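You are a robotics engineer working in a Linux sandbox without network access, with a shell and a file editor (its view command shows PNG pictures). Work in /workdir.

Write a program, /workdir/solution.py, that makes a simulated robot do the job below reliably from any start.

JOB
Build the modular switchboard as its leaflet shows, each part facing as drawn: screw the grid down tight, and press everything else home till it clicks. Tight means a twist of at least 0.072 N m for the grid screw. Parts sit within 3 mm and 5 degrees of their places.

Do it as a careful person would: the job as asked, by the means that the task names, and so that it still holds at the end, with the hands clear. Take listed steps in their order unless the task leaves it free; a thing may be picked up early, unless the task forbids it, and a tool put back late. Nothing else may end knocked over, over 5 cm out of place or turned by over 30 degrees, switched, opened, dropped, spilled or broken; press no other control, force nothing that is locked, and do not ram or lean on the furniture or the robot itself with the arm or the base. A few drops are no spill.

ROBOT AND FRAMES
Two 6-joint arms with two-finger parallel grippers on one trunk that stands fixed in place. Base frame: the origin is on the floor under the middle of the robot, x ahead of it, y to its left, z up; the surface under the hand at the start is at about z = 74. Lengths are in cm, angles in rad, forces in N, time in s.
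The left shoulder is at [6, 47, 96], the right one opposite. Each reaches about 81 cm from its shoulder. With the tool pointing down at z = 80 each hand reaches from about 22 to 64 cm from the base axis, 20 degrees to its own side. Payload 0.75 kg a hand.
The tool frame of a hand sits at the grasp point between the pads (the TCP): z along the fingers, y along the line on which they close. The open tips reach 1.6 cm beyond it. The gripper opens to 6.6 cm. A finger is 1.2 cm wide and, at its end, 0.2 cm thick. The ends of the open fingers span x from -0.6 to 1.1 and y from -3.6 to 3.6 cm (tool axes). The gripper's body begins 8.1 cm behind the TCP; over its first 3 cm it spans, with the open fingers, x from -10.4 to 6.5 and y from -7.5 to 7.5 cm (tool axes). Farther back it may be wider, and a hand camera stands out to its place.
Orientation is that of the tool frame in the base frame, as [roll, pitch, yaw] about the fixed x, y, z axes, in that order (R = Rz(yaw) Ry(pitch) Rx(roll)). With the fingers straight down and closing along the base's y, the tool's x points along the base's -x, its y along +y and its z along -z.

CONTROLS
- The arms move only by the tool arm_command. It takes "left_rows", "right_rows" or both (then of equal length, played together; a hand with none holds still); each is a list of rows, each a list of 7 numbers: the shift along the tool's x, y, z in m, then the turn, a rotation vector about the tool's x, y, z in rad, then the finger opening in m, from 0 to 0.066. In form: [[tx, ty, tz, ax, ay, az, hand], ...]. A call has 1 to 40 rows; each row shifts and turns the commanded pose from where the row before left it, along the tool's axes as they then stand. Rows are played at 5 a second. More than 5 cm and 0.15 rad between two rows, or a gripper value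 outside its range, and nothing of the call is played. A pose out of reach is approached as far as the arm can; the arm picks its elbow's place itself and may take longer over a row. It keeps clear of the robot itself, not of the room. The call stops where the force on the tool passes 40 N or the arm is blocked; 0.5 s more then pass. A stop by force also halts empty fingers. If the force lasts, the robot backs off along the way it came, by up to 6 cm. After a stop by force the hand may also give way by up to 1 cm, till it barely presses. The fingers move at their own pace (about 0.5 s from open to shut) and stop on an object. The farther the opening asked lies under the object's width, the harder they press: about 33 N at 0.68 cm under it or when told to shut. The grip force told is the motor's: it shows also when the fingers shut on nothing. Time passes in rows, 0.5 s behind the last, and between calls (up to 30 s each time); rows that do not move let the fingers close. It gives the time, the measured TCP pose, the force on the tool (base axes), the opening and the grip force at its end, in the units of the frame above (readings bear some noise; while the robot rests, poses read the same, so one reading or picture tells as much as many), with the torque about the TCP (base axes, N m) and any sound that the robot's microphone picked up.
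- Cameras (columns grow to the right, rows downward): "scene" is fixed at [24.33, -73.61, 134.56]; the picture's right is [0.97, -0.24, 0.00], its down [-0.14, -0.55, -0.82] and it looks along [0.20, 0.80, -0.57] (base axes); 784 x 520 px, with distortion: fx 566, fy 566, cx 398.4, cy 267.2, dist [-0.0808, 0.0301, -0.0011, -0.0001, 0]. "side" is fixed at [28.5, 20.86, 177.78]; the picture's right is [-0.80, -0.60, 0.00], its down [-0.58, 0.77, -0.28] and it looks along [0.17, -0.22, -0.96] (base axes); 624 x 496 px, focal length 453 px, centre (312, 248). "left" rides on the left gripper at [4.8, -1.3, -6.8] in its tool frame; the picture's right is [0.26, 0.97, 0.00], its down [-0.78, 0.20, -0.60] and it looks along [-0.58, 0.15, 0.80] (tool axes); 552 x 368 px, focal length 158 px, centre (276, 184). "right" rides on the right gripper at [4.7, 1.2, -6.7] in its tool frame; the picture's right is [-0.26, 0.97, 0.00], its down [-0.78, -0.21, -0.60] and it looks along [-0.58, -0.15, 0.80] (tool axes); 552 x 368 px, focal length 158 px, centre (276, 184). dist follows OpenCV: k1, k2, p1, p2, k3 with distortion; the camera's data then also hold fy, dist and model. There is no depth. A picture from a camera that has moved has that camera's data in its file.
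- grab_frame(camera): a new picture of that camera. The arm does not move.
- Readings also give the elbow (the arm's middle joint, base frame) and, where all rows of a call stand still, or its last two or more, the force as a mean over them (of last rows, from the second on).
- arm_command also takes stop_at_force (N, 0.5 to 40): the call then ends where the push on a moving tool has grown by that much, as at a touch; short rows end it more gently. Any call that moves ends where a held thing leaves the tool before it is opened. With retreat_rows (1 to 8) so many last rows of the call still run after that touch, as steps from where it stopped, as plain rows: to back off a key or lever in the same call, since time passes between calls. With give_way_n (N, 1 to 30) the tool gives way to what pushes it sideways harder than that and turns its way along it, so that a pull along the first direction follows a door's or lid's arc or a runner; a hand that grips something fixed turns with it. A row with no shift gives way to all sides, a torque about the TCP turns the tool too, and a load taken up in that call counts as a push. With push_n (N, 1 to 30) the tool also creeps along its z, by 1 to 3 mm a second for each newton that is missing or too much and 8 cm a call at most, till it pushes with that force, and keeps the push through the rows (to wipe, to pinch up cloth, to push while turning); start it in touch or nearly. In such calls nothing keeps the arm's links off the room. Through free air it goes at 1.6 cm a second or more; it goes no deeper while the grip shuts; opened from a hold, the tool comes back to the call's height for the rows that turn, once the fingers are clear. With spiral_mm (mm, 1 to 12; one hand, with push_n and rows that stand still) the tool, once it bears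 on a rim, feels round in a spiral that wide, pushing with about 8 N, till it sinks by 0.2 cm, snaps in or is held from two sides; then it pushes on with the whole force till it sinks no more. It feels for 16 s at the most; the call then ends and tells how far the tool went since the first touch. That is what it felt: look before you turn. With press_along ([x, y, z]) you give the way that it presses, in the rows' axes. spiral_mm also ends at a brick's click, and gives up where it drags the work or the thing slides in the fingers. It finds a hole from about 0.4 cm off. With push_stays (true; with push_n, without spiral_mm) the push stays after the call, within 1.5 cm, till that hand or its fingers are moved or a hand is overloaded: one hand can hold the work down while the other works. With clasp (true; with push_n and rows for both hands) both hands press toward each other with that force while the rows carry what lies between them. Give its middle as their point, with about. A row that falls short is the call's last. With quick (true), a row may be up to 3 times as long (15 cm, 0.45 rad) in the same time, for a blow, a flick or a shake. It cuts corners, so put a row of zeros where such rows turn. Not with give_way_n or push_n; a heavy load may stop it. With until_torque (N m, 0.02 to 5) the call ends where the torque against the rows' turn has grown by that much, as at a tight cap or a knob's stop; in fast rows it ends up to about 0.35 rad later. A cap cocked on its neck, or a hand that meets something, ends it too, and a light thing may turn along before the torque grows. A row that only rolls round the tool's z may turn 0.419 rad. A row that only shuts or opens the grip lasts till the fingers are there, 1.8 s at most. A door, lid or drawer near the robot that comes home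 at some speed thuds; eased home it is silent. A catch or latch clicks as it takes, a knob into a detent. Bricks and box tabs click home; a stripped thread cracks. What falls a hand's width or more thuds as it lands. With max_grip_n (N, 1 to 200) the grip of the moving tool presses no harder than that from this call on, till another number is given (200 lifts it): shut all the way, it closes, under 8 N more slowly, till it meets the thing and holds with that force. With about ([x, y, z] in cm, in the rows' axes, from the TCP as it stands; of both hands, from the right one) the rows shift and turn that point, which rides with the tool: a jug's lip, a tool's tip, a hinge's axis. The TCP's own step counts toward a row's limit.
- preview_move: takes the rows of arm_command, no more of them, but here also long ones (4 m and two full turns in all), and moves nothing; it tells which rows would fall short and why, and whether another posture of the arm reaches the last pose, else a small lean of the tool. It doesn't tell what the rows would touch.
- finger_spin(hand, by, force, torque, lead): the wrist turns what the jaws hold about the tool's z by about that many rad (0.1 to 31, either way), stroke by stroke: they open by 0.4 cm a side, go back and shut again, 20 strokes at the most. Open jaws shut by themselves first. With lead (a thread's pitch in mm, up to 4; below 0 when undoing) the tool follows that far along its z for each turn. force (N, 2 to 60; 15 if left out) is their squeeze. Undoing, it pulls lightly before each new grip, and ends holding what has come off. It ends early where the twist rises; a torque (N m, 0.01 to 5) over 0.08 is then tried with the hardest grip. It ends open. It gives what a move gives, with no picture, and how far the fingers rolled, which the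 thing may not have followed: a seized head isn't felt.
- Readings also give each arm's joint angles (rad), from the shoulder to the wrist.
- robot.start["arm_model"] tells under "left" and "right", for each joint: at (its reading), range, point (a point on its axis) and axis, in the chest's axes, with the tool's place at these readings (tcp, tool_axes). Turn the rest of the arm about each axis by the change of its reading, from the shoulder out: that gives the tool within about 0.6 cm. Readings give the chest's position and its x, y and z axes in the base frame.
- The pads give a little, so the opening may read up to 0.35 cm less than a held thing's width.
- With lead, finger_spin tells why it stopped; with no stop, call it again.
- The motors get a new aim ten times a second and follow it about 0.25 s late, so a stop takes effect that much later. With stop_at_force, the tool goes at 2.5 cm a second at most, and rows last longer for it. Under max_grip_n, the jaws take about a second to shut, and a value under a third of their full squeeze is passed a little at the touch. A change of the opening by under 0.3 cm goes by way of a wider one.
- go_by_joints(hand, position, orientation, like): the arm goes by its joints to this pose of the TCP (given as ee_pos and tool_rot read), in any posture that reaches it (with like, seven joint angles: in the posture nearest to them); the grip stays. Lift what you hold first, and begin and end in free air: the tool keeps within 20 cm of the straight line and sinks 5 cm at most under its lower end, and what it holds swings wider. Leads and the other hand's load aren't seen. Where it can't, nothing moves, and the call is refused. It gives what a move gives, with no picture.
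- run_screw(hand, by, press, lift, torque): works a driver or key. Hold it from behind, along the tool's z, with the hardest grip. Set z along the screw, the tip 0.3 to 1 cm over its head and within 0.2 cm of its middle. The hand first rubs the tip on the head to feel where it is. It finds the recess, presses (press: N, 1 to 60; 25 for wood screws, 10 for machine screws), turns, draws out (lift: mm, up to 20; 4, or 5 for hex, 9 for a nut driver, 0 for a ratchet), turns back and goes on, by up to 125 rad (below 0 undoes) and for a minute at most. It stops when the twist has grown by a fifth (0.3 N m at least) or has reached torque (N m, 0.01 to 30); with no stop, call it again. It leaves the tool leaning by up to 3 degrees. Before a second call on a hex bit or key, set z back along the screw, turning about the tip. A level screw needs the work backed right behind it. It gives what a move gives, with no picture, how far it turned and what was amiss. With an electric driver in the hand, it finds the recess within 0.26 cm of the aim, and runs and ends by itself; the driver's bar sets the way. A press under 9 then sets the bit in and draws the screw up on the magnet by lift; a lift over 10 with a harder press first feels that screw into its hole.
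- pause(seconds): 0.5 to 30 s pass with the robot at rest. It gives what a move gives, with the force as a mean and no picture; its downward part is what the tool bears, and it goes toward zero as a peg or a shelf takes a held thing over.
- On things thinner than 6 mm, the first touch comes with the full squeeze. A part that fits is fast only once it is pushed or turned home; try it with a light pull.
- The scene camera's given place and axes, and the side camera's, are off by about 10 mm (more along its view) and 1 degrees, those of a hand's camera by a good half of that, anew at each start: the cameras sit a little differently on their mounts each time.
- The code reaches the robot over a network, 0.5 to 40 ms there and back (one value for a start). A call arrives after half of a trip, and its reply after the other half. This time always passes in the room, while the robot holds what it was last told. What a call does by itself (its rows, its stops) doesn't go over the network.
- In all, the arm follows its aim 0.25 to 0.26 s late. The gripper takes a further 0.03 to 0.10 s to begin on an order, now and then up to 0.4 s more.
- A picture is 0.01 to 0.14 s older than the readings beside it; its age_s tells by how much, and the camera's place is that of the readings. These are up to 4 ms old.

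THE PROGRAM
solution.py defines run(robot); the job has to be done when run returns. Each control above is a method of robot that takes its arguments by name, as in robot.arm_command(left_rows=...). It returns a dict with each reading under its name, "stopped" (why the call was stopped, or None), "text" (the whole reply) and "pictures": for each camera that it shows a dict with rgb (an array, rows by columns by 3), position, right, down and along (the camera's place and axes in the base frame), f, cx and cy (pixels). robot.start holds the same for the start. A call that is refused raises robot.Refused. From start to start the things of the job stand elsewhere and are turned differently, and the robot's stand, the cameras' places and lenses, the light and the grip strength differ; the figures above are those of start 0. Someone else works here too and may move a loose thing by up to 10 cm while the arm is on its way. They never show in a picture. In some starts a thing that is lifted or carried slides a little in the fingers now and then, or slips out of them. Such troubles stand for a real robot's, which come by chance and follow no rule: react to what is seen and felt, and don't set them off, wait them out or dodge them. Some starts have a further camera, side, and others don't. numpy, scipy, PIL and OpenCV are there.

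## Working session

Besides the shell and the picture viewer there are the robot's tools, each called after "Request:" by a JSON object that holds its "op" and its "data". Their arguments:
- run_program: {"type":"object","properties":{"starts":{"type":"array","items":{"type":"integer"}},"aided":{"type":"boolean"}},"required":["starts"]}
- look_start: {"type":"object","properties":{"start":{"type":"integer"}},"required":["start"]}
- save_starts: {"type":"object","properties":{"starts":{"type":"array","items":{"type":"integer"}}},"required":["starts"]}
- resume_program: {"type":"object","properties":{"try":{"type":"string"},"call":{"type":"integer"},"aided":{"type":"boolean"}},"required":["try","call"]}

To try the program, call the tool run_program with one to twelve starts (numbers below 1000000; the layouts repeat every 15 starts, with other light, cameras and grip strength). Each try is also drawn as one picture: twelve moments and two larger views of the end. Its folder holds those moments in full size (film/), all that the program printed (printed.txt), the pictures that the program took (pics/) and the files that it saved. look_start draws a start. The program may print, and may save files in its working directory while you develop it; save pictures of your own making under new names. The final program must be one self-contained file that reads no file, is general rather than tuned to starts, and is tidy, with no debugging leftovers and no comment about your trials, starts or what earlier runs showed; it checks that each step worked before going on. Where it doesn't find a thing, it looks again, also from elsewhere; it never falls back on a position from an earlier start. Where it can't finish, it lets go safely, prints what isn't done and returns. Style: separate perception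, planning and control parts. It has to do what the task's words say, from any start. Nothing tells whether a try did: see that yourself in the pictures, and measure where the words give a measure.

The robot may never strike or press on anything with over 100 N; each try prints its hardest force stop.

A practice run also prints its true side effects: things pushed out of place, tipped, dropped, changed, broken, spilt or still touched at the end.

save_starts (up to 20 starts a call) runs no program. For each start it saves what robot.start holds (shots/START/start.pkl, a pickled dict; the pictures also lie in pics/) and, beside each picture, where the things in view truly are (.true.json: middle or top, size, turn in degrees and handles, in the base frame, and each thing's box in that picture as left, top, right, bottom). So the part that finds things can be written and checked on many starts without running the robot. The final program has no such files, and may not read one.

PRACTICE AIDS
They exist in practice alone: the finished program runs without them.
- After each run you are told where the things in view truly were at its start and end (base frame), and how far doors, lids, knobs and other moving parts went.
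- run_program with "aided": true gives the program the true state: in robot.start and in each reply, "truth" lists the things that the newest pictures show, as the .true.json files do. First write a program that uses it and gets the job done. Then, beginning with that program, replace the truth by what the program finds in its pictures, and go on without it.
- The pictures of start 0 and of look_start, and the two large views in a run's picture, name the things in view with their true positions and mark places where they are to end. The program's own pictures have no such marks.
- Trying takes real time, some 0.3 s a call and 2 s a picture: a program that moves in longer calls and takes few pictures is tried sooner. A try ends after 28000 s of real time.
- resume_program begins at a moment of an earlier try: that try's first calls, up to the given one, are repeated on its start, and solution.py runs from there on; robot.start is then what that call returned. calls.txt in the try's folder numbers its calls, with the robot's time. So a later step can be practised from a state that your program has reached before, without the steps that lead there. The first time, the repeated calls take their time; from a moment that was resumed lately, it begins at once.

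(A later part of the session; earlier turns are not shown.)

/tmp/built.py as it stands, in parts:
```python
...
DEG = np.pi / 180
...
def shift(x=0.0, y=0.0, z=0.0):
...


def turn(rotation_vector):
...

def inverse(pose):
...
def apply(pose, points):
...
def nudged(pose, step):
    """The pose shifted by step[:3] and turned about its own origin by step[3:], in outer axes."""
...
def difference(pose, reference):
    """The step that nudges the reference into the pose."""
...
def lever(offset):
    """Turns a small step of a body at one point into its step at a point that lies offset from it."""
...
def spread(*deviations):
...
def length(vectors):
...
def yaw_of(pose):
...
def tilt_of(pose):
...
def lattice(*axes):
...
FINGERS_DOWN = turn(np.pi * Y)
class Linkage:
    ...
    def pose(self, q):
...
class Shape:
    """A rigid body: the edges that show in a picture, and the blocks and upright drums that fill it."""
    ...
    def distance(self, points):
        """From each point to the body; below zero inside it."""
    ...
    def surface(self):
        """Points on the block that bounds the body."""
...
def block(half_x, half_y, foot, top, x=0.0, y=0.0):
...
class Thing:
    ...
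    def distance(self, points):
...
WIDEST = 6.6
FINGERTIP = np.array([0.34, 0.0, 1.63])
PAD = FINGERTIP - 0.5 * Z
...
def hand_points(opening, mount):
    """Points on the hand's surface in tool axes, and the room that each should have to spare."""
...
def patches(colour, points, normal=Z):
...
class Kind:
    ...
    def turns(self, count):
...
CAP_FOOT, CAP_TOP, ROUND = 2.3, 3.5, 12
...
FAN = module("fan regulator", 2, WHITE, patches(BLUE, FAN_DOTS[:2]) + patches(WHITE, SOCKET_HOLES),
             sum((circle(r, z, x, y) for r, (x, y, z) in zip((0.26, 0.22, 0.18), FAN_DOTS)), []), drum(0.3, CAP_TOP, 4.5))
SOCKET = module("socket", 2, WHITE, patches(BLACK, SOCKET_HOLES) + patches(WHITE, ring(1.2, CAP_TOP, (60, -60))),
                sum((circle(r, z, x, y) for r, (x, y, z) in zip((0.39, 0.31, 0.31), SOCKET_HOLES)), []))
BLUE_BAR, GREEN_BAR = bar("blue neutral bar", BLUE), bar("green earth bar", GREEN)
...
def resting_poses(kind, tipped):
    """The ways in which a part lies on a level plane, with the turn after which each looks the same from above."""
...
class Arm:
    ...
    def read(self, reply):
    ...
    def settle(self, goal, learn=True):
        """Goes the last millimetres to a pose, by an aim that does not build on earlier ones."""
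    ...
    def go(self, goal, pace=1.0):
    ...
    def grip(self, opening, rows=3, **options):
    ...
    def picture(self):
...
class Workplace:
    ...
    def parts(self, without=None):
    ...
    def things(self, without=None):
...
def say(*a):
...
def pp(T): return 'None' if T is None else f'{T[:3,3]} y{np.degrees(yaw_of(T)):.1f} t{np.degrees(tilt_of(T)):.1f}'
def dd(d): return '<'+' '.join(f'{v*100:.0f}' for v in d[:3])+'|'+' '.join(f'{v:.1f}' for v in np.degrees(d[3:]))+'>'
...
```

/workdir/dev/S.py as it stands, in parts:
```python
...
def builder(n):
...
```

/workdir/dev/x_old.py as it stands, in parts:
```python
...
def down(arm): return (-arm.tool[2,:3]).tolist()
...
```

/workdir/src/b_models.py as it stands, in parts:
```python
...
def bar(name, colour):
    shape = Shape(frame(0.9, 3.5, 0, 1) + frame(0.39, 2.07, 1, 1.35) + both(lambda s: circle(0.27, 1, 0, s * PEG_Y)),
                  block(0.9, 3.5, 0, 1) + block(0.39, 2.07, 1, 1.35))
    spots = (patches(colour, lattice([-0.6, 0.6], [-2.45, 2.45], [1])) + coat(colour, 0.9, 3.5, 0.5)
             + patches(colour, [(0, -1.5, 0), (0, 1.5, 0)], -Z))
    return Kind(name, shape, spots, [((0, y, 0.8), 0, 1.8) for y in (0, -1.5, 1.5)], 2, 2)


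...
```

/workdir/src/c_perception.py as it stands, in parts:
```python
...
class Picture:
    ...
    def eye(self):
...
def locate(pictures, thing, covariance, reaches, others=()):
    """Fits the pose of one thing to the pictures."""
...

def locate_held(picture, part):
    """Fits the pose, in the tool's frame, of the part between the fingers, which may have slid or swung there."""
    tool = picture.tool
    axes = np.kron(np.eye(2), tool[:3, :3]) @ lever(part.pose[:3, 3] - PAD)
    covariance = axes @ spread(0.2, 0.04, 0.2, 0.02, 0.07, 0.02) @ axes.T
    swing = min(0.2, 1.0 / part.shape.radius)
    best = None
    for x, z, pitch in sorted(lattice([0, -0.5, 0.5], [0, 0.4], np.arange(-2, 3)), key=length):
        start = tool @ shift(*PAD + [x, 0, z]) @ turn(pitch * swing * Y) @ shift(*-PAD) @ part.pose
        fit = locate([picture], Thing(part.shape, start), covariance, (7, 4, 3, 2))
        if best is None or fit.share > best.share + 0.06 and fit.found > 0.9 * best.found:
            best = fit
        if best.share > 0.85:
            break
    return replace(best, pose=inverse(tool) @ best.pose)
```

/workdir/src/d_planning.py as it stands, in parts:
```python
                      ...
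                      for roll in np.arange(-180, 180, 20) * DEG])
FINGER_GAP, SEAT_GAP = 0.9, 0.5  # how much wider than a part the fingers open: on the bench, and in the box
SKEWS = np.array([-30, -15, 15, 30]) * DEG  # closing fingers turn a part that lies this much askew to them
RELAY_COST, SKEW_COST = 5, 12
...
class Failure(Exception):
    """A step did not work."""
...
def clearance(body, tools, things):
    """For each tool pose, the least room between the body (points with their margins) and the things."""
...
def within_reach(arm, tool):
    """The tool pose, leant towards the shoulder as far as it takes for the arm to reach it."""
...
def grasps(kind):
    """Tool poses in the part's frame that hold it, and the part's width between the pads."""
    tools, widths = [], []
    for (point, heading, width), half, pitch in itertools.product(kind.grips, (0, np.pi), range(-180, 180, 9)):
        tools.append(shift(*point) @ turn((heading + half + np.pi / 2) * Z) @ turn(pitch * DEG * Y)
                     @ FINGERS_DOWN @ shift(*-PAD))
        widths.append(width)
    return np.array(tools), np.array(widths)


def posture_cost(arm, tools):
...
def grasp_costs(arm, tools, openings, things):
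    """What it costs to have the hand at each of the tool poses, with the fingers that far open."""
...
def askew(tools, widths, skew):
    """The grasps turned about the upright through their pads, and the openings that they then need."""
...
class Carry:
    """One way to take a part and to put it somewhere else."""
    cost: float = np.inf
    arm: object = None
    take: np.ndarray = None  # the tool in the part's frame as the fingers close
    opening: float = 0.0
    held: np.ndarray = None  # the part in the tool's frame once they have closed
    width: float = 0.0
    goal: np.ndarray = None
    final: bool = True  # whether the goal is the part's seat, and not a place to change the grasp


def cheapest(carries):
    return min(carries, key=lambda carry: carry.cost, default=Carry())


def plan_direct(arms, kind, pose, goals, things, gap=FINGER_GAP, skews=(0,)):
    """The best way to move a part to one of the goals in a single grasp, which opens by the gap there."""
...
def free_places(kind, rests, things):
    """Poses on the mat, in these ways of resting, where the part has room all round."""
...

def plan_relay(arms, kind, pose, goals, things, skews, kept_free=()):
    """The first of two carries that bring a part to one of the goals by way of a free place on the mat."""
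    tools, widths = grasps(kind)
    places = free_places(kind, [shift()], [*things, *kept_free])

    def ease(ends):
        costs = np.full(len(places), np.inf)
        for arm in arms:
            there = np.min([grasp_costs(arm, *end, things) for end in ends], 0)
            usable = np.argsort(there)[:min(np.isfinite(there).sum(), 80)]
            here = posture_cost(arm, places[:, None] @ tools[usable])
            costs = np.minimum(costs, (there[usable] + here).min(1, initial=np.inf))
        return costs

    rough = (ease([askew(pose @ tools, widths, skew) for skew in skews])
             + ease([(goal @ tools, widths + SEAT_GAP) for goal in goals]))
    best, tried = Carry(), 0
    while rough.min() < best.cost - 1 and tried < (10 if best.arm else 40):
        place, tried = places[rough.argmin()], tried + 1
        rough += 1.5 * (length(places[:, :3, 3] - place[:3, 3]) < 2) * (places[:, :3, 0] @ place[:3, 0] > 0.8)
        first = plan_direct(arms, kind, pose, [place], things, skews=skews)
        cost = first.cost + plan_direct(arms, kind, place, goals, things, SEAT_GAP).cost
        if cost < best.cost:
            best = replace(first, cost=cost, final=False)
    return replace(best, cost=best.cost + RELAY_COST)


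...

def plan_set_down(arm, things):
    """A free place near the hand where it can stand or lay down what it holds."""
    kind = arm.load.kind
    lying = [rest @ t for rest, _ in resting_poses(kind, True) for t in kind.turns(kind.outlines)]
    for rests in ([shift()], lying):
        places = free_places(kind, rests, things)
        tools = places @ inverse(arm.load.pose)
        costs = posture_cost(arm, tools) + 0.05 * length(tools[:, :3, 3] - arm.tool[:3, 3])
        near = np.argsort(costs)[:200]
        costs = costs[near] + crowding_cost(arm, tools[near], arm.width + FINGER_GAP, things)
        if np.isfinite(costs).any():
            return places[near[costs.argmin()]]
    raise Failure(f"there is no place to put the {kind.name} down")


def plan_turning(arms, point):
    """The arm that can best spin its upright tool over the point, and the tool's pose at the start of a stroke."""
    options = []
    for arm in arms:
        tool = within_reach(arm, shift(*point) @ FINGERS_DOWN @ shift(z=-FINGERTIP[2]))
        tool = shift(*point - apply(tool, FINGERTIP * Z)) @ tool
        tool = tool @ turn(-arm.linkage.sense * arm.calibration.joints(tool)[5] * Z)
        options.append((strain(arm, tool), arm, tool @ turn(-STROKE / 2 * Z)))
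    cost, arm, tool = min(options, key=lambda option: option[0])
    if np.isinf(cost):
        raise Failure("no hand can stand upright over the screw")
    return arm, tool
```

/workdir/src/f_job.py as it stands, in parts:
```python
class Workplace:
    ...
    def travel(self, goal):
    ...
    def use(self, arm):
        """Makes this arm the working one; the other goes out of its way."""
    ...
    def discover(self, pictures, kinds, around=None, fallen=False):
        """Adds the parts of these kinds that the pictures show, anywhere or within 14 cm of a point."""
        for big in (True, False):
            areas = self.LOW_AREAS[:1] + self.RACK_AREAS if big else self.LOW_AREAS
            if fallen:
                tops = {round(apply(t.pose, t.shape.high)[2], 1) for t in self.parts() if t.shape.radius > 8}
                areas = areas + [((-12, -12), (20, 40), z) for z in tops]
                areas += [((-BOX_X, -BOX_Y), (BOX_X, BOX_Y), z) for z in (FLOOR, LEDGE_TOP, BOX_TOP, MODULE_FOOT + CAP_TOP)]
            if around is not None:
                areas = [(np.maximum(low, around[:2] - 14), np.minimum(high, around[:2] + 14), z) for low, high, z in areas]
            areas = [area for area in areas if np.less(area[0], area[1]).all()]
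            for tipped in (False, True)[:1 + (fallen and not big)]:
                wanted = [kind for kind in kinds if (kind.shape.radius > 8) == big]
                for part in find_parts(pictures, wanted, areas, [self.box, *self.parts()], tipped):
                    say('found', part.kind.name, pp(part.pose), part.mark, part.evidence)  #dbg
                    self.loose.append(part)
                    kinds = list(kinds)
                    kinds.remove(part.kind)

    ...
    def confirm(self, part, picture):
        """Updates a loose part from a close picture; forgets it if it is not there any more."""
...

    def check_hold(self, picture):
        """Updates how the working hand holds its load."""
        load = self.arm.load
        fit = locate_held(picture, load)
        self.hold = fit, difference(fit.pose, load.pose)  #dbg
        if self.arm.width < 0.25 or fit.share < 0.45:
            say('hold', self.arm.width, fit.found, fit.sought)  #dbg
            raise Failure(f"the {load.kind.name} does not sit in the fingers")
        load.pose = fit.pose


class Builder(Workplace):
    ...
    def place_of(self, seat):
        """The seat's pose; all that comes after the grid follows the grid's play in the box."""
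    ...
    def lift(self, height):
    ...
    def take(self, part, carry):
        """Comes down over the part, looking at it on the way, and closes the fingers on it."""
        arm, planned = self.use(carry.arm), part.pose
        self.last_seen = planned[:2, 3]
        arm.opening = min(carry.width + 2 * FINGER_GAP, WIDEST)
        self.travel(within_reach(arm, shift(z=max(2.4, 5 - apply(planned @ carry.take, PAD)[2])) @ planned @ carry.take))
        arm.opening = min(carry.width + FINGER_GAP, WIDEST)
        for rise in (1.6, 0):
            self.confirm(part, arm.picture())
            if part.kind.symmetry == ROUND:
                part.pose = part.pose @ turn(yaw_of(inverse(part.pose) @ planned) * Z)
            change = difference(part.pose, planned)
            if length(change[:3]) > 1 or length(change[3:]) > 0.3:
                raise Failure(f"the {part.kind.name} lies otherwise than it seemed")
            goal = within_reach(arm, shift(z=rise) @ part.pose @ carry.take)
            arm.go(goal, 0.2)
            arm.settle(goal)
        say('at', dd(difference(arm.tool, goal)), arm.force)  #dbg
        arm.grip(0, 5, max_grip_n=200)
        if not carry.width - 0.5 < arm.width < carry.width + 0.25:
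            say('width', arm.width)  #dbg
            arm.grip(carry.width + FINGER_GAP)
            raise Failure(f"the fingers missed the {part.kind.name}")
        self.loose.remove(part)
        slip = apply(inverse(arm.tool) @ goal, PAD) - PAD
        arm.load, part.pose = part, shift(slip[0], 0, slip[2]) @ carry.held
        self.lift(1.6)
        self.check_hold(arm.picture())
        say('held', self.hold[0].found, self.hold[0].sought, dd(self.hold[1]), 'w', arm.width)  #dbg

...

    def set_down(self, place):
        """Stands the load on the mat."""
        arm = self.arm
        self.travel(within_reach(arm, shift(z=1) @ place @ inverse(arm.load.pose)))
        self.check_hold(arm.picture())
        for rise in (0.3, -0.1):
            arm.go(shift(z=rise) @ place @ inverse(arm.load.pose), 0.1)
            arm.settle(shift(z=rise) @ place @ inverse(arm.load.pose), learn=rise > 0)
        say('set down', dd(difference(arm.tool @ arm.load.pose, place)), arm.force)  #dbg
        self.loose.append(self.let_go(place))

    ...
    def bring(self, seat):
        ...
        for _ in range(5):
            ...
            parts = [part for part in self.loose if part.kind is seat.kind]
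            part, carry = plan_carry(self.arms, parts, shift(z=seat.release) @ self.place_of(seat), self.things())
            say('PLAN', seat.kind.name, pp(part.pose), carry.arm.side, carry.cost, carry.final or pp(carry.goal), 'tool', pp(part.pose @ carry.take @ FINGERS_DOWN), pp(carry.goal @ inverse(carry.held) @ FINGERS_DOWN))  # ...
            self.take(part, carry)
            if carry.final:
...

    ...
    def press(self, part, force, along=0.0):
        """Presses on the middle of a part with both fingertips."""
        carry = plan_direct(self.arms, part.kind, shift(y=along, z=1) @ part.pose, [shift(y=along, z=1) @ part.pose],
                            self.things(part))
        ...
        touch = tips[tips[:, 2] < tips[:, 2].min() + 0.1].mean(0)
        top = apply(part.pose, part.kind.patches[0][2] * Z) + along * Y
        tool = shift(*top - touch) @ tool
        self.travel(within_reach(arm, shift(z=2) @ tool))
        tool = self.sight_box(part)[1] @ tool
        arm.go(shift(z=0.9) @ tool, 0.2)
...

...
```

```bash
cd /workdir && sed -i 's/FINGER_GAP, SEAT_GAP = 0.9, 0.5/FINGER_GAP, SEAT_GAP = 0.9, 0.25/' src/d_planning.py && cat > dev/t5.py <<'EOF'
from dev.S import *
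J=builder(26);kind=GREEN_BAR;J.loose=[p for p in J.loose if p.kind not in (BLUE_BAR,SOCKET,FAN)];part=[p for p in J.loose if p.kind is kind][0];things=J.things(part)
tools,widths=grasps(kind);arm=J.arms[1]
for skew in (-15,-30,-45):
    T,o=askew(part.pose@tools,widths,skew*DEG);pc=posture_cost(arm,T)
    for i in np.flatnonzero(np.isfinite(pc)):
        body=hand_points(o[0],arm.calibration.mount)
        who=[(round(float(min(clearance(body,shift(z=r)@T[i],[t]) for r in (0,1,2.5,4.5))),2),getattr(getattr(t,'kind',0),'name',k)) for k,t in enumerate(things)]
        print(skew,i,pp(T[i]@FINGERS_DOWN),pc[i].round(1),sorted(who,key=lambda w:w[0])[:3])
EOF
python3 -m dev.t5;  N=2 python3 -m dev.t4 15
```

```text
-30 14 [ 16.74 -21.13   1.84] y60.1 t54.0 4.1 [(-0.5, 1), (0.64, 3), (0.98, 'amber indicator')]
-30 66 [ 16.54 -21.48   1.29] y-119.9 t54.0 5.5 [(-1.24, 1), (0.67, 3), (0.7, 2)]
-30 94 [ 16.74 -22.63   1.84] y60.1 t54.0 3.5 [(-0.5, 1), (0.64, 3), (1.06, 2)]
-30 95 [ 16.82 -22.5    1.94] y60.1 t45.0 3.7 [(0.21, 1), (0.57, 3), (1.75, 2)]
-30 145 [ 16.58 -22.91   1.46] y-119.9 t45.0 4.5 [(0.13, 1), (0.59, 3), (1.09, 2)]
-30 146 [ 16.54 -22.98   1.29] y-119.9 t54.0 5.1 [(-1.24, 1), (0.39, 2), (0.67, 3)]
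-45 15 [ 16.7  -20.91   1.94] y45.1 t45.0 3.0 [(0.21, 1), (0.44, 3), (0.89, 'amber indicator')]
-45 65 [ 16.36 -21.25   1.46] y-134.9 t45.0 4.2 [(0.13, 1), (0.16, 'amber indicator'), (0.44, 3)]
-45 95 [ 16.7  -22.41   1.94] y45.1 t45.0 2.6 [(0.21, 1), (0.43, 3), (0.9, 'amber indicator')]
-45 144 [ 16.43 -22.68   1.62] y-134.9 t36.0 4.8 [(0.22, 1), (0.43, 3), (0.82, 'amber indicator')]
-45 145 [ 16.36 -22.75   1.46] y-134.9 t45.0 3.9 [(0.13, 1), (0.16, 'amber indicator'), (0.43, 3)]
-45 225 [ 16.36 -19.75   1.46] y-134.9 t45.0 5.4 [(0.13, 1), (0.44, 3), (0.82, 'cream blank')]
15: bar FAIL 34s, bar r8/27° 0s, 
```

```bash
cd /workdir && cat > dev/t5.py <<'EOF'
from dev.S import *
J=builder(15);kind=BLUE_BAR;things=J.things();seat=J.seats[0];g=shift(z=seat.release)@seat.pose
arm=J.arms[1]
for y in (-1.5,-2.3):
    for half in (0,np.pi):
        for pitch in range(-45,46,3):
            T=g@shift(0,y,.8)@turn((half+np.pi/2)*Z)@turn(pitch*DEG*Y)@FINGERS_DOWN@shift(*-PAD)
            pc=posture_cost(arm,T[None])[0]
            if np.isfinite(pc):
                body=hand_points(2.05,arm.calibration.mount)
                who=[(round(float(min(clearance(body,shift(z=r)@T,[t]) for r in (0,1,2.5,4.5))),2),getattr(getattr(t,'kind',0),'name',k),body[0][(t.distance(apply(T,body[0]))-body[1]).argmin()].round(1).tolist()) for k,t in enumerate(things)]
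                print(y,round(half),pitch,pc.round(1),sorted(who,key=lambda w:w[0])[:2])
print([(p.kind.name[-5:],p.pose[:2,3].round(1).tolist()) for p in J.loose])
EOF
python3 -m dev.t5
```

```text
-1.5 0 -45 3.2 [(-0.68, 0, [5.6, -0.2, -6.5]), (0.87, 1, [0.8, -1.0, 1.6])]
-1.5 0 -42 3.5 [(-0.58, 0, [5.6, -0.2, -6.5]), (0.87, 1, [0.8, -1.0, 1.6])]
-1.5 0 -39 4.6 [(-0.45, 0, [5.6, -0.2, -6.5]), (0.87, 1, [0.8, -1.0, 1.6])]
-1.5 3 39 4.9 [(-0.64, 'white rocker switch', [-10.4, -2.3, -9.5]), (-0.07, 0, [-2.3, 4.1, -4.5])]
-1.5 3 42 4.5 [(-0.67, 'white rocker switch', [-10.4, -2.3, -9.5]), (-0.24, 0, [-2.4, 4.0, -6.0])]
-1.5 3 45 4.5 [(-0.67, 'white rocker switch', [-10.4, -2.3, -9.5]), (-0.24, 0, [-2.4, 4.0, -6.0])]
-2.3 0 -45 2.9 [(-0.63, 0, [4.4, -0.2, -6.5]), (0.87, 1, [0.8, -1.0, 1.6])]
-2.3 0 -42 2.9 [(-0.49, 0, [4.4, -0.2, -6.5]), (0.87, 1, [0.8, -1.0, 1.6])]
-2.3 0 -39 3.1 [(-0.5, 0, [5.6, -0.2, -6.5]), (0.87, 1, [0.8, -1.0, 1.6])]
-2.3 0 -36 4.1 [(-0.65, 0, [5.6, -0.2, -6.5]), (0.87, 1, [0.8, -1.0, 1.6])]
-2.3 3 33 5.8 [(-0.07, 0, [-2.3, 4.1, -4.5]), (0.12, 'white rocker switch', [-10.4, -2.3, -9.5])]
-2.3 3 36 4.4 [(-0.61, 'white rocker switch', [-10.4, -2.3, -9.5]), (-0.07, 0, [-2.3, 4.1, -4.5])]
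-2.3 3 39 4.0 [(-0.79, 'white rocker switch', [-10.4, -2.3, -9.5]), (-0.07, 0, [-2.3, 4.1, -4.5])]
-2.3 3 42 4.0 [(-0.74, 'white rocker switch', [-10.4, -2.3, -9.5]), (-0.24, 0, [-2.4, 4.0, -6.0])]
-2.3 3 45 4.2 [(-0.73, 'white rocker switch', [-10.4, -2.3, -9.5]), (-0.53, 0, [-2.3, -1.6, -4.5])]
[(' grid', [-4.0, 27.0]), ('l bar', [13.3, -26.4]), ('h bar', [14.1, -18.2]), ('screw', [-14.0, -11.9]), ('screw', [0.8, -26.7]), ('cator', [-6.0, -23.4]), ('witch', [-1.5, -17.3]), ('witch', [-8.0, -16.8]), ('witch', [-11.9, -34.9]), ('lator', [8.1, -35.1]), ('witch', [-5.3, -36.2]), ('ocket', [6.6, -28.5]), ('blank', [0.8, -36.9]), ('witch', [4.8, -21.7]), (' push', [-11.7, -23.8]), ('plate', [11.7, 27.0]), (' knob', [6.0, -14.3])]
```

```bash
cd /workdir && python3 - <<'EOF'
p='src/d_planning.py';s=open(p).read()
a=s.index('def plan_relay');b=s.index('def plan_set_down')
s=s[:a]+'''def plan_relay(arms, part, places, things, goals=(), skews=(0,)):
    """A carry to one of the places; where goals are given, to one from which a second carry leads to them."""
    tools, widths = grasps(part.kind)

    def ease(ends):
        costs = np.full(len(places), np.inf)
        for arm in arms:
            there = np.min([grasp_costs(arm, *end, things) for end in ends], 0)
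            usable = np.argsort(there)[:min(np.isfinite(there).sum(), 80)]
            here = posture_cost(arm, places[:, None] @ tools[usable])
            costs = np.minimum(costs, (there[usable] + here).min(1, initial=np.inf))
        return costs

    rough = ease([askew(part.pose @ tools, widths, skew) for skew in skews])
    if goals:
        rough += ease([(goal @ tools, widths + SEAT_GAP) for goal in goals])
    best, tried = Carry(), 0
    while rough.min(initial=np.inf) < best.cost - 1 and tried < (10 if best.arm else 60):
        place, tried = places[rough.argmin()], tried + 1
        rough += 1.5 * (length(places[:, :3, 3] - place[:3, 3]) < 2) * (places[:, :3, 0] @ place[:3, 0] > 0.8)
        first = plan_direct(arms, part.kind, part.pose, [place], things, skews=skews)
        if goals:
            first.cost += plan_direct(arms, part.kind, place, goals, things, SEAT_GAP).cost
        best = cheapest([best, first])
    return replace(best, cost=best.cost + RELAY_COST, final=False)


def plan_towards(arms, parts, seat_pose, things):
    """Of these like parts the one that is the easiest to bring to the seat, and its next carry."""
    kind = parts[0].kind
    goals = [seat_pose @ t for t in kind.turns(kind.symmetry)]

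    def direct(part, around):
        return plan_direct(arms, kind, part.pose, goals, around, SEAT_GAP)

    def relay(part, around):
        return plan_relay(arms, part, free_places(kind, [shift()], around), around, goals)

    def fetch(part, around):
        """Brings nearer what no hand can take squarely, and lays on its side what lies upside down."""
        sides = [rest @ t for rest, _ in resting_poses(kind, True)[1:] for t in kind.turns(2)]
        if tilt_of(part.pose) > 2:
            return plan_relay(arms, part, free_places(kind, sides, around), around)
        if tilt_of(part.pose) > 1 or np.isinf(plan_direct(arms, kind, part.pose, [part.pose], around).cost):
            return plan_relay(arms, part, free_places(kind, [shift()], around), around, skews=SKEWS)
        return Carry()

    best = parts[0], Carry()
    for (good_enough, way), part in itertools.product(((0, direct), (RELAY_COST + 4, relay), (99, fetch)), parts):
        if best[1].cost > good_enough:
            carry = way(part, [thing for thing in things if thing is not part])
            best = min(best, (part, carry), key=lambda plan: plan[1].cost)
    return best


def plan_carry(arms, parts, seat_pose, things, loose):
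    """The next part to take, and its carry: one of these like parts, or a loose one that is in the hand's way."""
    part, carry = plan_towards(arms, parts, seat_pose, things)
    if np.isfinite(carry.cost):
        return part, carry
    movable = [other for other in loose if other not in parts and not other.kind.plate]
    part, carry = plan_towards(arms, parts, seat_pose, [thing for thing in things if thing not in movable])
    if np.isfinite(carry.cost):
        ends = np.array([part.pose @ carry.take, carry.goal @ inverse(carry.held)])
        hand = hand_points(carry.opening, carry.arm.calibration.mount)
        kept_free = [Thing(Shape(solids=block(9, 5, -12, 2, -2)), end) for end in ends]
        rooms = {other: clearance(hand, ends, [other]).min() for other in movable}
        for other in sorted((other for other in movable if rooms[other] < 0.5), key=rooms.get):
            around = [thing for thing in things if thing is not other]
            aside = plan_relay(arms, other, free_places(other.kind, [shift()], around + kept_free), around)
            if np.isfinite(aside.cost):
                return other, aside
    raise Failure(f"no hand can take the {part.kind.name} where it lies")


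'''+s[b:]
s=s.replace("SKEWS = np.array([-30, -15, 15, 30]) * DEG","SKEWS = np.arange(-45, 46, 15) * DEG")
open(p,'w').write(s)
EOF
(N=2 python3 -m dev.t4 15 22 17 21 > /tmp/a.txt 2>&1 &  N=2 python3 -m dev.t4 26 18 27 40 > /tmp/b.txt 2>&1; wait); cat /tmp/a.txt /tmp/b.txt
```

```text
15: bar r15/27°@-8,-29 FAIL 59s, bar r8/27° 0s, 
22: bar r12/27°@-6,-17 l1/0° 6s, bar r16/27°@-11,-24 l1/0° 5s, 
17: bar r14/0°@-9,-17 l7/18° 6s, bar r4/18° 0s, 
21: bar r3/0° 0s, bar r5/18° 0s, 
26: bar r22/27°@-11,-29 l5/18° 5s, bar [ push]r5/0°@-3,-29 [ocket]r6/18°@1,-36 r23/45°@-11,-23 l2/9° 19s, 
18: bar l7/9° 0s, bar r17/27°@-5,-29 r3/9° 5s, 
27: bar r11/9°@-6,-16 l3/0° 6s, bar r15/27°@-5,-17 l3/9° 6s, 
40: bar r1/0° 0s, bar r5/18° 0s, 
```

```bash
cd /workdir && python3 - <<'EOF'
p='src/d_planning.py';s=open(p).read()
s=s.replace('''            first.cost += plan_direct(arms, part.kind, place, goals, things, SEAT_GAP).cost
''','''            first.then = plan_direct(arms, part.kind, place, goals, things, SEAT_GAP)
            first.cost += first.then.cost
''')
s=s.replace('''not a place to change the grasp
''','''not a place to change the grasp
    then: object = None  # the carry that is to follow

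    def ends(self, pose):
        """The tool's poses wherever it takes or leaves a part that starts from this pose."""
        return [pose @ self.take, self.goal @ inverse(self.held), *(self.then.ends(self.goal) if self.then else ())]
''')
s=s.replace('''        ends = np.array([part.pose @ carry.take, carry.goal @ inverse(carry.held)])
        hand = hand_points(carry.opening, carry.arm.calibration.mount)
''','''        ends = np.array(carry.ends(part.pose))
        hand = hand_points(carry.opening, carry.arm.calibration.mount)
''')
s=s.replace('''        rooms = {other: clearance(hand, ends, [other]).min() for other in movable}
''','''        rooms = {other: min(clearance(hand, ends, [other]).min(), clearance((part.shape.surface(), 0.5), carry.goal, [other]))
                 for other in movable}
''')
open(p,'w').write(s)
EOF
N=2 python3 -m dev.t4 15
```

```text
15: bar r15/27°@-8,-29 FAIL 58s, bar r8/27° 0s, 
```

```bash
cd /workdir && cat > dev/t5.py <<'EOF'
from dev.S import *
J=builder(15);kind=BLUE_BAR;part=[p for p in J.loose if p.kind is kind][0];things=J.things();seat=J.seats[0];g=shift(z=seat.release)@seat.pose
movable=[o for o in J.loose if o is not part and not o.kind.plate]
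_,c=plan_towards(J.arms,[part],g,[t for t in things if t not in movable])
print(c.cost,c.arm and c.arm.side,c.final,pp(c.goal),c.then and c.then.arm.side)
ends=np.array(c.ends(part.pose));hand=hand_points(c.opening,c.arm.calibration.mount)
for e in ends: print(pp(e@FINGERS_DOWN))
kept=[Thing(Shape(solids=block(9, 5, -12, 2, -2)), end) for end in ends]
for o in movable:
    r=clearance(hand,ends,[o])
    if r.min()<1:
        around=[t for t in things if t is not o];P=free_places(o.kind,[shift()],around+kept)
        print(o.kind.name,pp(o.pose),r,len(P),plan_relay(J.arms,o,P,around).cost)
EOF
python3 -m dev.t5
```

```text
14.946636515991209 right False [-10.6 -35.    0. ] y0.0 t0.0 None
[ 13.01 -25.17   2.06] y85.0 t27.0
[-10.6  -36.29   1.96] y-90.0 t27.0
white rocker switch [-11.89 -34.88   0.03] y-104.0 t0.0 [ 4.3  -0.64] 110 5.000004981380898
fan regulator [  8.06 -35.07   0.01] y0.0 t0.1 [0.85 4.3 ] 10 5.032574224504765
red power switch [ -5.26 -36.17   0.03] y-166.1 t0.0 [ 4.3  -0.07] 126 5.000000668378671
socket [  6.57 -28.55   0.03] y-87.8 t0.0 [0.18 4.3 ] 22 5.058717469637785
```

```bash
cd /workdir && sed -i 's/range(-180, 180, 9))/range(-180, 180, 6))/' src/d_planning.py && sed -i 's/for y in (0, -1.5, 1.5)\], 2, 2)/for y in (0, -2.2, 2.2)], 2, 2)/' src/b_models.py && (N=2 python3 -m dev.t4 15 22 17 21 > /tmp/a.txt 2>&1 &  N=2 python3 -m dev.t4 26 18 27 40 > /tmp/b.txt 2>&1; wait); cat /tmp/a.txt /tmp/b.txt
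```

```text
15: bar r15/24°@-8,-30 [lator]r7/24°@15,-23 [witch]r5/0°@-11,-11 r18/36° 103s, bar r6/24° 0s, 
22: bar r11/18°@-6,-17 l1/0° 8s, bar r16/30°@-9,-23 l1/0° 6s, 
17: bar r12/6°@-8,-18 l4/18° 8s, bar r3/18° 0s, 
21: bar r4/6° 0s, bar r5/12° 0s, 
26: bar r17/30°@-11,-29 l4/18° 6s, bar [ push]r5/0°@-11,-26 [ocket]r6/12°@-6,-28 r23/42°@-11,-35 r11/0°@-8,-22 l5/18° 27s, 
18: bar r7/24° 0s, bar r14/24°@-11,-14 r2/12° 7s, 
27: bar r10/6°@-6,-16 l2/12° 6s, bar r11/24° 7s, 
40: bar r1/0° 0s, bar r5/12° 0s, 
```

```bash
cd /workdir && python3 - <<'EOF'
p='src/d_planning.py';s=open(p).read()
s=s.replace('''def plan_turning(''','''def plan_press(arms, part, point, things):
    """The arm, the opening and the tool's pose with which the fingertips touch the part on both sides of the point."""
    tools, widths = grasps(part.kind)
    tools, openings = part.pose @ tools, 0.5 * widths
    lowest = FINGERTIP - np.clip(5 * tools[:, 2, :1], -0.48, 0.48) * X
    tools[:, :3, 3] = point - (tools[:, :3, :3] @ lowest[..., None])[..., 0]
    costs = np.array([grasp_costs(arm, shift(z=0.2) @ tools, openings, things) for arm in arms])
    if np.isinf(costs.min()):
        raise Failure(f"no hand can press on the {part.kind.name}")
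    arm, best = np.unravel_index(costs.argmin(), costs.shape)
    return arms[arm], openings[best], tools[best]


def plan_turning(''')
open(p,'w').write(s)

p='src/c_perception.py';s=open(p).read()
a=s.index('def locate_held')
s=s[:a]+'''def locate_held(picture, part, other_holds=()):
    """Fits the pose, in the tool's frame, of the part between the fingers, which may have slid or swung there."""
    tool = picture.tool
    axes = np.kron(np.eye(2), tool[:3, :3]) @ lever(part.pose[:3, 3] - PAD)
    covariance = axes @ spread(0.2, 0.04, 0.2, 0.02, 0.07, 0.02) @ axes.T
    swing = min(0.2, 1.0 / part.shape.radius)

    def fitted(hold):
        return locate([picture], Thing(part.shape, tool @ hold), covariance, (7, 4, 3, 2))

    best = max(map(fitted, [part.pose, *other_holds]), key=lambda fit: fit.share)
    for x, z, pitch in sorted(lattice([0, -0.5, 0.5], [0, 0.4], np.arange(-2, 3)), key=length)[1:]:
        if best.share > 0.85:
            break
        fit = fitted(shift(*PAD + [x, 0, z]) @ turn(pitch * swing * Y) @ shift(*-PAD) @ part.pose)
        if fit.share > best.share + 0.06 and fit.found > 0.9 * best.found:
            best = fit
    return replace(best, pose=inverse(tool) @ best.pose)
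'''
open(p,'w').write(s)

p='src/f_job.py';s=open(p).read()
s=s.replace("if t.shape.radius > 8}","if t.kind.plate}").replace("if (kind.shape.radius > 8) == big]","if kind.plate == big]")
s=s.replace('''    def check_hold(self, picture):''','''    def check_hold(self, picture, other_holds=()):''').replace("fit = locate_held(picture, load)","fit = locate_held(picture, load, other_holds)")
a=s.index("        arm.opening = min(carry.width + 2 * FINGER_GAP, WIDEST)");b=s.index("    def set_down")
s=s[:a]+'''        arm.opening = min(carry.opening + FINGER_GAP, WIDEST)
        self.travel(within_reach(arm, shift(z=max(2.4, 5 - apply(planned @ carry.take, PAD)[2])) @ planned @ carry.take))
        arm.opening = carry.opening
        for rise in (1.6, 0):
            self.confirm(part, arm.picture())
            if part.kind.symmetry == ROUND:
                part.pose = part.pose @ turn(yaw_of(inverse(part.pose) @ planned) * Z)
            change = difference(part.pose, planned)
            if length(change[:3]) > 1 or length(change[3:]) > 0.3:
                raise Failure(f"the {part.kind.name} lies otherwise than it seemed")
            goal = within_reach(arm, shift(z=rise) @ part.pose @ carry.take) if rise else part.pose @ carry.take
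            arm.go(goal, 0.2)
            arm.settle(goal)
        say('at', dd(difference(arm.tool, goal)), arm.force)  #dbg
        arm.grip(0, 5, max_grip_n=200)
        if not carry.width - 0.5 < arm.width < carry.opening - FINGER_GAP + 0.25:
            say('width', arm.width)  #dbg
            arm.grip(carry.opening)
            self.lift(2.5)
            raise Failure(f"the fingers missed the {part.kind.name}")
        self.loose.remove(part)
        slip = apply(inverse(arm.tool) @ goal, PAD) - PAD
        arm.load, part.pose = part, shift(slip[0], 0, slip[2]) @ carry.held
        self.lift(1.6)
        unturned = difference(inverse(carry.take), carry.held)
        self.check_hold(arm.picture(), [nudged(part.pose, share * unturned)
                                        for share in np.linspace(1, 0, int(length(unturned[3:]) / 0.12), endpoint=False)])
        say('held', self.hold[0].found, self.hold[0].sought, dd(self.hold[1]), 'w', arm.width)  #dbg

    def let_go(self, pose):
        """Opens the fingers round the load, which then has this pose, and draws them off upwards."""
        arm, part = self.arm, self.arm.load
        for gap in (1.1, 0.8, 0.6, 0.45):
            if clearance(hand_points(arm.width + gap, arm.calibration.mount), shift(z=0.3) @ arm.tool, self.things()) > 0.05:
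                break
        arm.grip(arm.width + gap, 4)
        arm.load, part.pose = None, pose
        self.lift(2.5)
        return part

'''+s[b:]
s=s.replace("@ self.place_of(seat), self.things())","@ self.place_of(seat), self.things(), self.loose)")
s=s.replace("say('PLAN', seat.kind.name,","say('PLAN', part.kind.name,")
a=s.index("        carry = plan_direct(self.arms, part.kind, shift(y=along");b=s.index("        self.travel(within_reach(arm, shift(z=2) @ tool))")
s=s[:a]+'''        top = apply(part.pose, part.kind.patches[0][2] * Z) + along * Y
        arm, arm.opening, tool = plan_press(self.arms, part, top, self.things(part))
        self.use(arm)
'''+s[b:]
open(p,'w').write(s)
EOF
python3 dev/build.py until=6
```

```text
1934 lines
```

Request:
{"op": "run_program", "data": {"starts": [21,27]}}

```text
start 21: the program ran to its end; ended at 190 s after 135 calls; force stops 0; side effects: none; picture: runs/026_start21/film.png
truly, at the start (base frame, cm): grey module grid middle [36.2, 24.0, 77.6], turned -90.0 degrees; blue neutral bar middle [53.6, -17.1, 75.9], turned -177.0 degrees; green earth bar middle [57.2, -23.5, 75.9], turned -90.0 degrees; amber indicator module middle [31.3, -40.6, 76.9], turned -34.0 degrees; white rocker switch middle [33.7, -18.2, 76.9], turned 67.0 degrees; white rocker switch middle [40.0, -32.4, 76.9], turned -90.0 degrees; white rocker switch middle [29.9, -27.0, 76.9], turned 85.0 degrees; fan regulator middle [48.8, -39.3, 77.4], turned 155.0 degrees; red power switch middle [32.5, -32.4, 76.9], turned -90.0 degrees; socket module middle [49.0, -31.3, 76.9], turned 24.0 degrees; cream blank module middle [37.1, -26.5, 76.9], turned -30.0 degrees; white rocker switch middle [52.2, -22.0, 76.9],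 turned 146.0 degrees; grey bell push middle [46.1, -22.3, 76.9], turned -11.0 degrees; white cover plate middle [51.8, 24.0, 77.7], turned -90.0 degrees; black regulator knob middle [55.7, -39.5, 75.9], turned 90.0 degrees; wooden wall box middle [40.2, -3.0, 77.7], turned -90.0 degrees
truly, at the end (base frame, cm): grey module grid middle [36.2, 24.0, 77.6], turned -90.0 degrees; blue neutral bar middle [53.6, -17.1, 75.9], turned -177.0 degrees; green earth bar middle [57.2, -23.5, 75.9], turned -90.0 degrees; amber indicator module middle [31.3, -40.6, 76.9], turned -34.0 degrees; white rocker switch middle [33.7, -18.2, 76.9], turned 67.0 degrees; white rocker switch middle [40.0, -32.4, 76.9], turned -90.0 degrees; white rocker switch middle [29.9, -27.0, 76.9], turned 85.0 degrees; fan regulator middle [48.8, -39.3, 77.4], turned 155.0 degrees; red power switch middle [32.5, -32.4, 76.9], turned -90.0 degrees; socket module middle [49.0, -31.3, 76.9], turned 24.0 degrees; cream blank module middle [37.1, -26.5, 76.9], turned -30.0 degrees; white rocker switch middle [52.2, -22.0, 76.9], turned 146.0 degrees; grey bell push middle [46.1, -22.3, 76.9], turned -11.0 degrees; white cover plate middle [51.8, 24.0, 77.7], turned -90.0 degrees; black regulator knob middle [55.7, -39.5, 75.9], turned 90.0 degrees; red plug middle [34.4, -48.6, 75.8], turned -90.0 degrees
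)
    ~~~~~~~~~~~~~^^
  File "solution.py", line 1859, in build
    checkpoint(self, seat)  #dbg
    ~~~~~~~~~~^^^^^^^^^^^^
  File "solution.py", line 1920, in checkpoint
    i=J.seats.index(seat);say('SEAT',i,seat.kind.name,'call',J.robot.moved,'t',J.robot.last['clock'])
                                                             ^^^^^^^
AttributeError: 'Builder' object has no attribute 'robot'

start 27: the program ran to its end; ended at 181 s after 135 calls; force stops 0; side effects: none; picture: runs/026_start27/film.png
truly, at the start (base frame, cm): grey module grid middle [36.2, 39.0, 77.6], turned -90.0 degrees; blue neutral bar middle [52.2, -8.5, 75.9], turned -90.0 degrees; green earth bar middle [57.2, -8.5, 75.9], turned -90.0 degrees; amber indicator module middle [39.2, -22.6, 76.9], turned 93.0 degrees; white rocker switch middle [26.4, 5.7, 75.7], turned -9.0 degrees; white rocker switch middle [40.0, -17.4, 76.9], turned -90.0 degrees; white rocker switch middle [30.9, -22.8, 76.9], turned -63.0 degrees; fan regulator middle [48.5, -19.7, 77.4], turned -122.0 degrees; red power switch middle [32.5, -17.4, 76.9], turned -90.0 degrees; socket module middle [32.0, -10.4, 76.9], turned 53.0 degrees; cream blank module middle [28.6, -3.5, 76.9], turned 44.0 degrees; white rocker switch middle [40.2, -9.4, 76.9], turned -89.0 degrees; grey bell push middle [43.7, -5.0, 76.9], turned 71.0 degrees; white cover plate middle [51.8, 39.0, 77.7], turned -90.0 degrees; black regulator knob middle [55.7, -24.5, 75.9], turned 90.0 degrees; wooden wall box middle [40.2, 12.0, 77.7], turned -90.0 degrees
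truly, at the end (base frame, cm): grey module grid middle [36.2, 39.0, 77.6], turned -90.0 degrees; blue neutral bar middle [52.2, -8.5, 75.9], turned -90.0 degrees; green earth bar middle [57.2, -8.5, 75.9], turned -90.0 degrees; amber indicator module middle [39.2, -22.6, 76.9], turned 93.0 degrees; white rocker switch middle [26.4, 5.7, 75.7], turned -9.0 degrees; white rocker switch middle [40.0, -17.4, 76.9], turned -90.0 degrees; white rocker switch middle [30.9, -22.8, 76.9], turned -63.0 degrees; fan regulator middle [48.5, -19.7, 77.4], turned -122.0 degrees; red power switch middle [32.5, -17.4, 76.9], turned -90.0 degrees; socket module middle [32.0, -10.4, 76.9], turned 53.0 degrees; cream blank module middle [28.6, -3.5, 76.9], turned 44.0 degrees; white rocker switch middle [40.2, -9.4, 76.9], turned -89.0 degrees; grey bell push middle [43.7, -5.0, 76.9], turned 71.0 degrees; white cover plate middle [51.8, 39.0, 77.7], turned -90.0 degrees; black regulator knob middle [55.7, -24.5, 75.9], turned 90.0 degrees; red plug middle [34.4, -33.6, 75.8], turned -90.0 degrees
)
    ~~~~~~~~~~~~~^^
  File "solution.py", line 1859, in build
    checkpoint(self, seat)  #dbg
    ~~~~~~~~~~^^^^^^^^^^^^
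  File "solution.py", line 1920, in checkpoint
    i=J.seats.index(seat);say('SEAT',i,seat.kind.name,'call',J.robot.moved,'t',J.robot.last['clock'])
                                                             ^^^^^^^
AttributeError: 'Builder' object has no attribute 'robot'
```

```bash
cd /workdir && sed -i "s/'call',J.robot.moved,'t',J.robot.last\['clock'\])/'call',J.arms[0].robot.moved,'t',J.arms[0].robot.last['clock'])/" dev/harness.py && for d in runs/026*; do grep -v " look " $d/say.txt | cut -c1-150 | head -24; grep " look " $d/say.txt | awk '{printf "%s/%s ", $5,$6}'; tail -1 $d/say.txt; done; python3 dev/build.py until=6
```

```text
[11] mount 136 137 <-1 -23 -33|-0.3 -0.5 -0.5>
[13] box 196 201
[70] mount 137 137 <7 69 -44|-0.2 -0.1 0.3>
[72] box 182 193
[135] found module grid [-3.98 27.03 2.15] y0.0 t0.4 1.15 0.0
[135] found cover plate [11.62 27.06 2.14] y0.1 t0.1 1.08 0.0
[135] found white rocker switch [-6.51 -15.23 0.02] y156.9 t0.1 1.13 23.34
[135] found white rocker switch [12.05 -19. 0.02] y-124.4 t0.2 1.11 24.0
[135] found white rocker switch [-10.3 -24.05 0.03] y174.4 t0.3 1.07 36.6
[135] found cream blank [-3.09 -23.51 0.02] y60.6 t0.2 1.05 0.0
[135] found grey bell push [ 5.92 -19.32 0.02] y78.6 t0.2 1.04 0.0
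[135] found socket [ 8.82 -28.3 0.05] y114.5 t0.3 1.01 0.0
[135] found white rocker switch [-0.17 -29.43 0.03] y0.1 t0.2 1.01 5.41
[135] found fan regulator [ 8.62 -36.32 0.07] y-115.0 t0.4 0.98 0.0
[135] found green earth bar [17.07 -20.5 0.07] y-0.1 t0.2 0.97 0.0
[135] found red power switch [-7.68 -29.43 0.04] y-0.0 t0.2 0.97 0.0
[135] found blue neutral bar [13.45 -14.09 0.1 ] y93.2 t0.1 0.88 0.0
[135] found amber indicator [-8.89 -37.66 0.01] y55.9 t0.1 0.76 0.0
[135] found grid screw [10.63 -10.81 -0.01] y-0.0 t0.0 0.9 0.0
[135] found regulator knob [15.52 -36.48 0.04] y10.0 t0.1 0.9 0.0
[135] Traceback (most recent call last): File "solution.py", line 1928, in run try: globals().get('experiment',_run)(R) ~~~~~~~~~~~~~~~~~~~~~~~~~~~~~~
[135] END clock 189.7 real 162.75 cpu 28.1
233/245 227/245 185/202 206/216 288/305 162/169 212/219 118/125 214/230 263/269 210/210 123/131 112/120 115/115 73/73 127/130 243/252 209/219 230/233 235/246 208/228 167/175 242/242 148/158 182/189 147/177 232/236 118/129 56/59 186/192 189/192 161/170 99/107 31/31 38/39 61/63 102/103 [135] END clock 189.7 real 162.75 cpu 28.1
[11] mount 137 137 <-16 11 -44|-0.3 -0.2 -0.4>
[13] box 202 214
[70] mount 129 129 <12 91 -76|-0.2 0.0 -0.0>
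[72] box 211 215
[135] found module grid [-4. 27.04 2.32] y-0.2 t0.2 1.12 0.0
[135] found cover plate [11.63 27.04 2.35] y-0.0 t0.1 1.01 0.0
[135] found white rocker switch [ 0.01 -21.43 -0.01] y0.9 t0.1 1.18 26.18
[135] found cream blank [-11.63 -15.52 0.01] y133.9 t0.2 1.16 0.0
[135] found socket [-8.19 -22.43 0.01] y142.7 t0.3 1.11 0.0
[135] found white rocker switch [-0.18 -29.45 0.01] y-0.1 t0.1 1.11 16.21
[135] found white rocker switch [-9.32 -34.87 -0. ] y27.0 t0.2 1.09 15.34
[135] found blue neutral bar [12.09 -20.54 -0.01] y0.1 t0.3 1.08 0.0
[135] found green earth bar [17.11 -20.54 0.02] y-0.0 t0.1 1.07 0.0
[135] found grey bell push [ 3.51 -17.02 -0.01] y160.8 t0.1 1.07 0.0
[135] found amber indicator [-0.97 -34.67 0. ] y2.8 t0.3 1.0 0.0
[135] found red power switch [-7.7 -29.44 0.02] y0.2 t0.3 0.96 0.0
[135] found fan regulator [ 8.36 -31.75 0.01] y-32.1 t0.4 0.93 0.0
[135] found white rocker switch [-13.83 -6.34 -1.21] y81.3 t0.1 0.91 32.4
[135] found grid screw [-1.56 -40.4 -0.01] y-0.0 t0.0 1.03 0.0
[135] found grid screw [ 6.96 -21.94 -0.03] y-0.0 t0.0 1.0 0.0
[135] found regulator knob [15.54 -36.56 0. ] y1.1 t0.0 0.84 0.0
[135] Traceback (most recent call last): File "solution.py", line 1928, in run try: globals().get('experiment',_run)(R) ~~~~~~~~~~~~~~~~~~~~~~~~~~~~~~
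[135] END clock 181.2 real 153.64 cpu 26.66
236/251 209/215 202/208 202/211 245/254 144/158 239/252 110/124 207/222 209/226 187/187 140/147 135/139 101/111 66/67 123/130 209/219 219/222 159/163 240/242 185/189 186/191 188/198 138/147 225/240 215/221 226/231 109/118 49/55 119/127 117/126 68/69 54/60 56/58 51/57 54/56 33/35 [135] END clock 181.2 real 153.64 cpu 26.66
1934 lines
```

Request:
{"op": "run_program", "data": {"starts": [21]}}

```text
start 21: the program ran to its end; ended at 412 s after 301 calls; force stops 0; side effects: wall box is still touched; grid screw is still touched; picture: runs/027_start21/film.png
truly, at the start (base frame, cm): grey module grid middle [36.2, 24.0, 77.6], turned -90.0 degrees; blue neutral bar middle [53.6, -17.1, 75.9], turned -177.0 degrees; green earth bar middle [57.2, -23.5, 75.9], turned -90.0 degrees; amber indicator module middle [31.3, -40.6, 76.9], turned -34.0 degrees; white rocker switch middle [33.7, -18.2, 76.9], turned 67.0 degrees; white rocker switch middle [40.0, -32.4, 76.9], turned -90.0 degrees; white rocker switch middle [29.9, -27.0, 76.9], turned 85.0 degrees; fan regulator middle [48.8, -39.3, 77.4], turned 155.0 degrees; red power switch middle [32.5, -32.4, 76.9], turned -90.0 degrees; socket module middle [49.0, -31.3, 76.9], turned 24.0 degrees; cream blank module middle [37.1, -26.5, 76.9], turned -30.0 degrees; white rocker switch middle [52.2, -22.0, 76.9], turned 146.0 degrees; grey bell push middle [46.1, -22.3, 76.9], turned -11.0 degrees; white cover plate middle [51.8, 24.0, 77.7], turned -90.0 degrees; black regulator knob middle [55.7, -39.5, 75.9], turned 90.0 degrees; wooden wall box middle [40.2, -3.0, 77.7], turned -90.0 degrees
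truly, at the end (base frame, cm): grey module grid middle [40.2, -2.8, 81.1], turned -88.0 degrees; blue neutral bar middle [43.3, -3.1, 78.2], turned -88.0 degrees; green earth bar middle [37.3, -3.4, 78.1], turned -87.0 degrees; grid screw middle [40.5, -11.8, 82.5], turned -173.0 degrees; amber indicator module middle [31.3, -40.6, 76.9], turned -34.0 degrees; white rocker switch middle [33.7, -18.2, 76.9], turned 67.0 degrees; white rocker switch middle [40.0, -32.4, 76.9], turned -90.0 degrees; white rocker switch middle [29.9, -27.0, 76.9], turned 85.0 degrees; fan regulator middle [48.8, -39.3, 77.4], turned 155.0 degrees; red power switch middle [32.5, -32.4, 76.9], turned -90.0 degrees; socket module middle [49.0, -31.3, 76.9], turned 24.0 degrees; cream blank module middle [37.1, -26.5, 76.9], turned -30.0 degrees; white rocker switch middle [52.3, -22.0, 76.9], turned 144.0 degrees; grey bell push middle [46.1, -22.3, 76.9], turned -11.0 degrees; white cover plate middle [51.8, 24.0, 77.7], turned -90.0 degrees; black regulator knob middle [55.7, -39.5, 75.9], turned 90.0 degrees
Stopped because the box does not show clearly. Not done: grid screw, grid screw, amber indicator, white rocker switch, white rocker switch, white rocker switch, fan regulator, red power switch, socket, cream blank, white rocker switch, grey bell push, cover plate, regulator knob
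```

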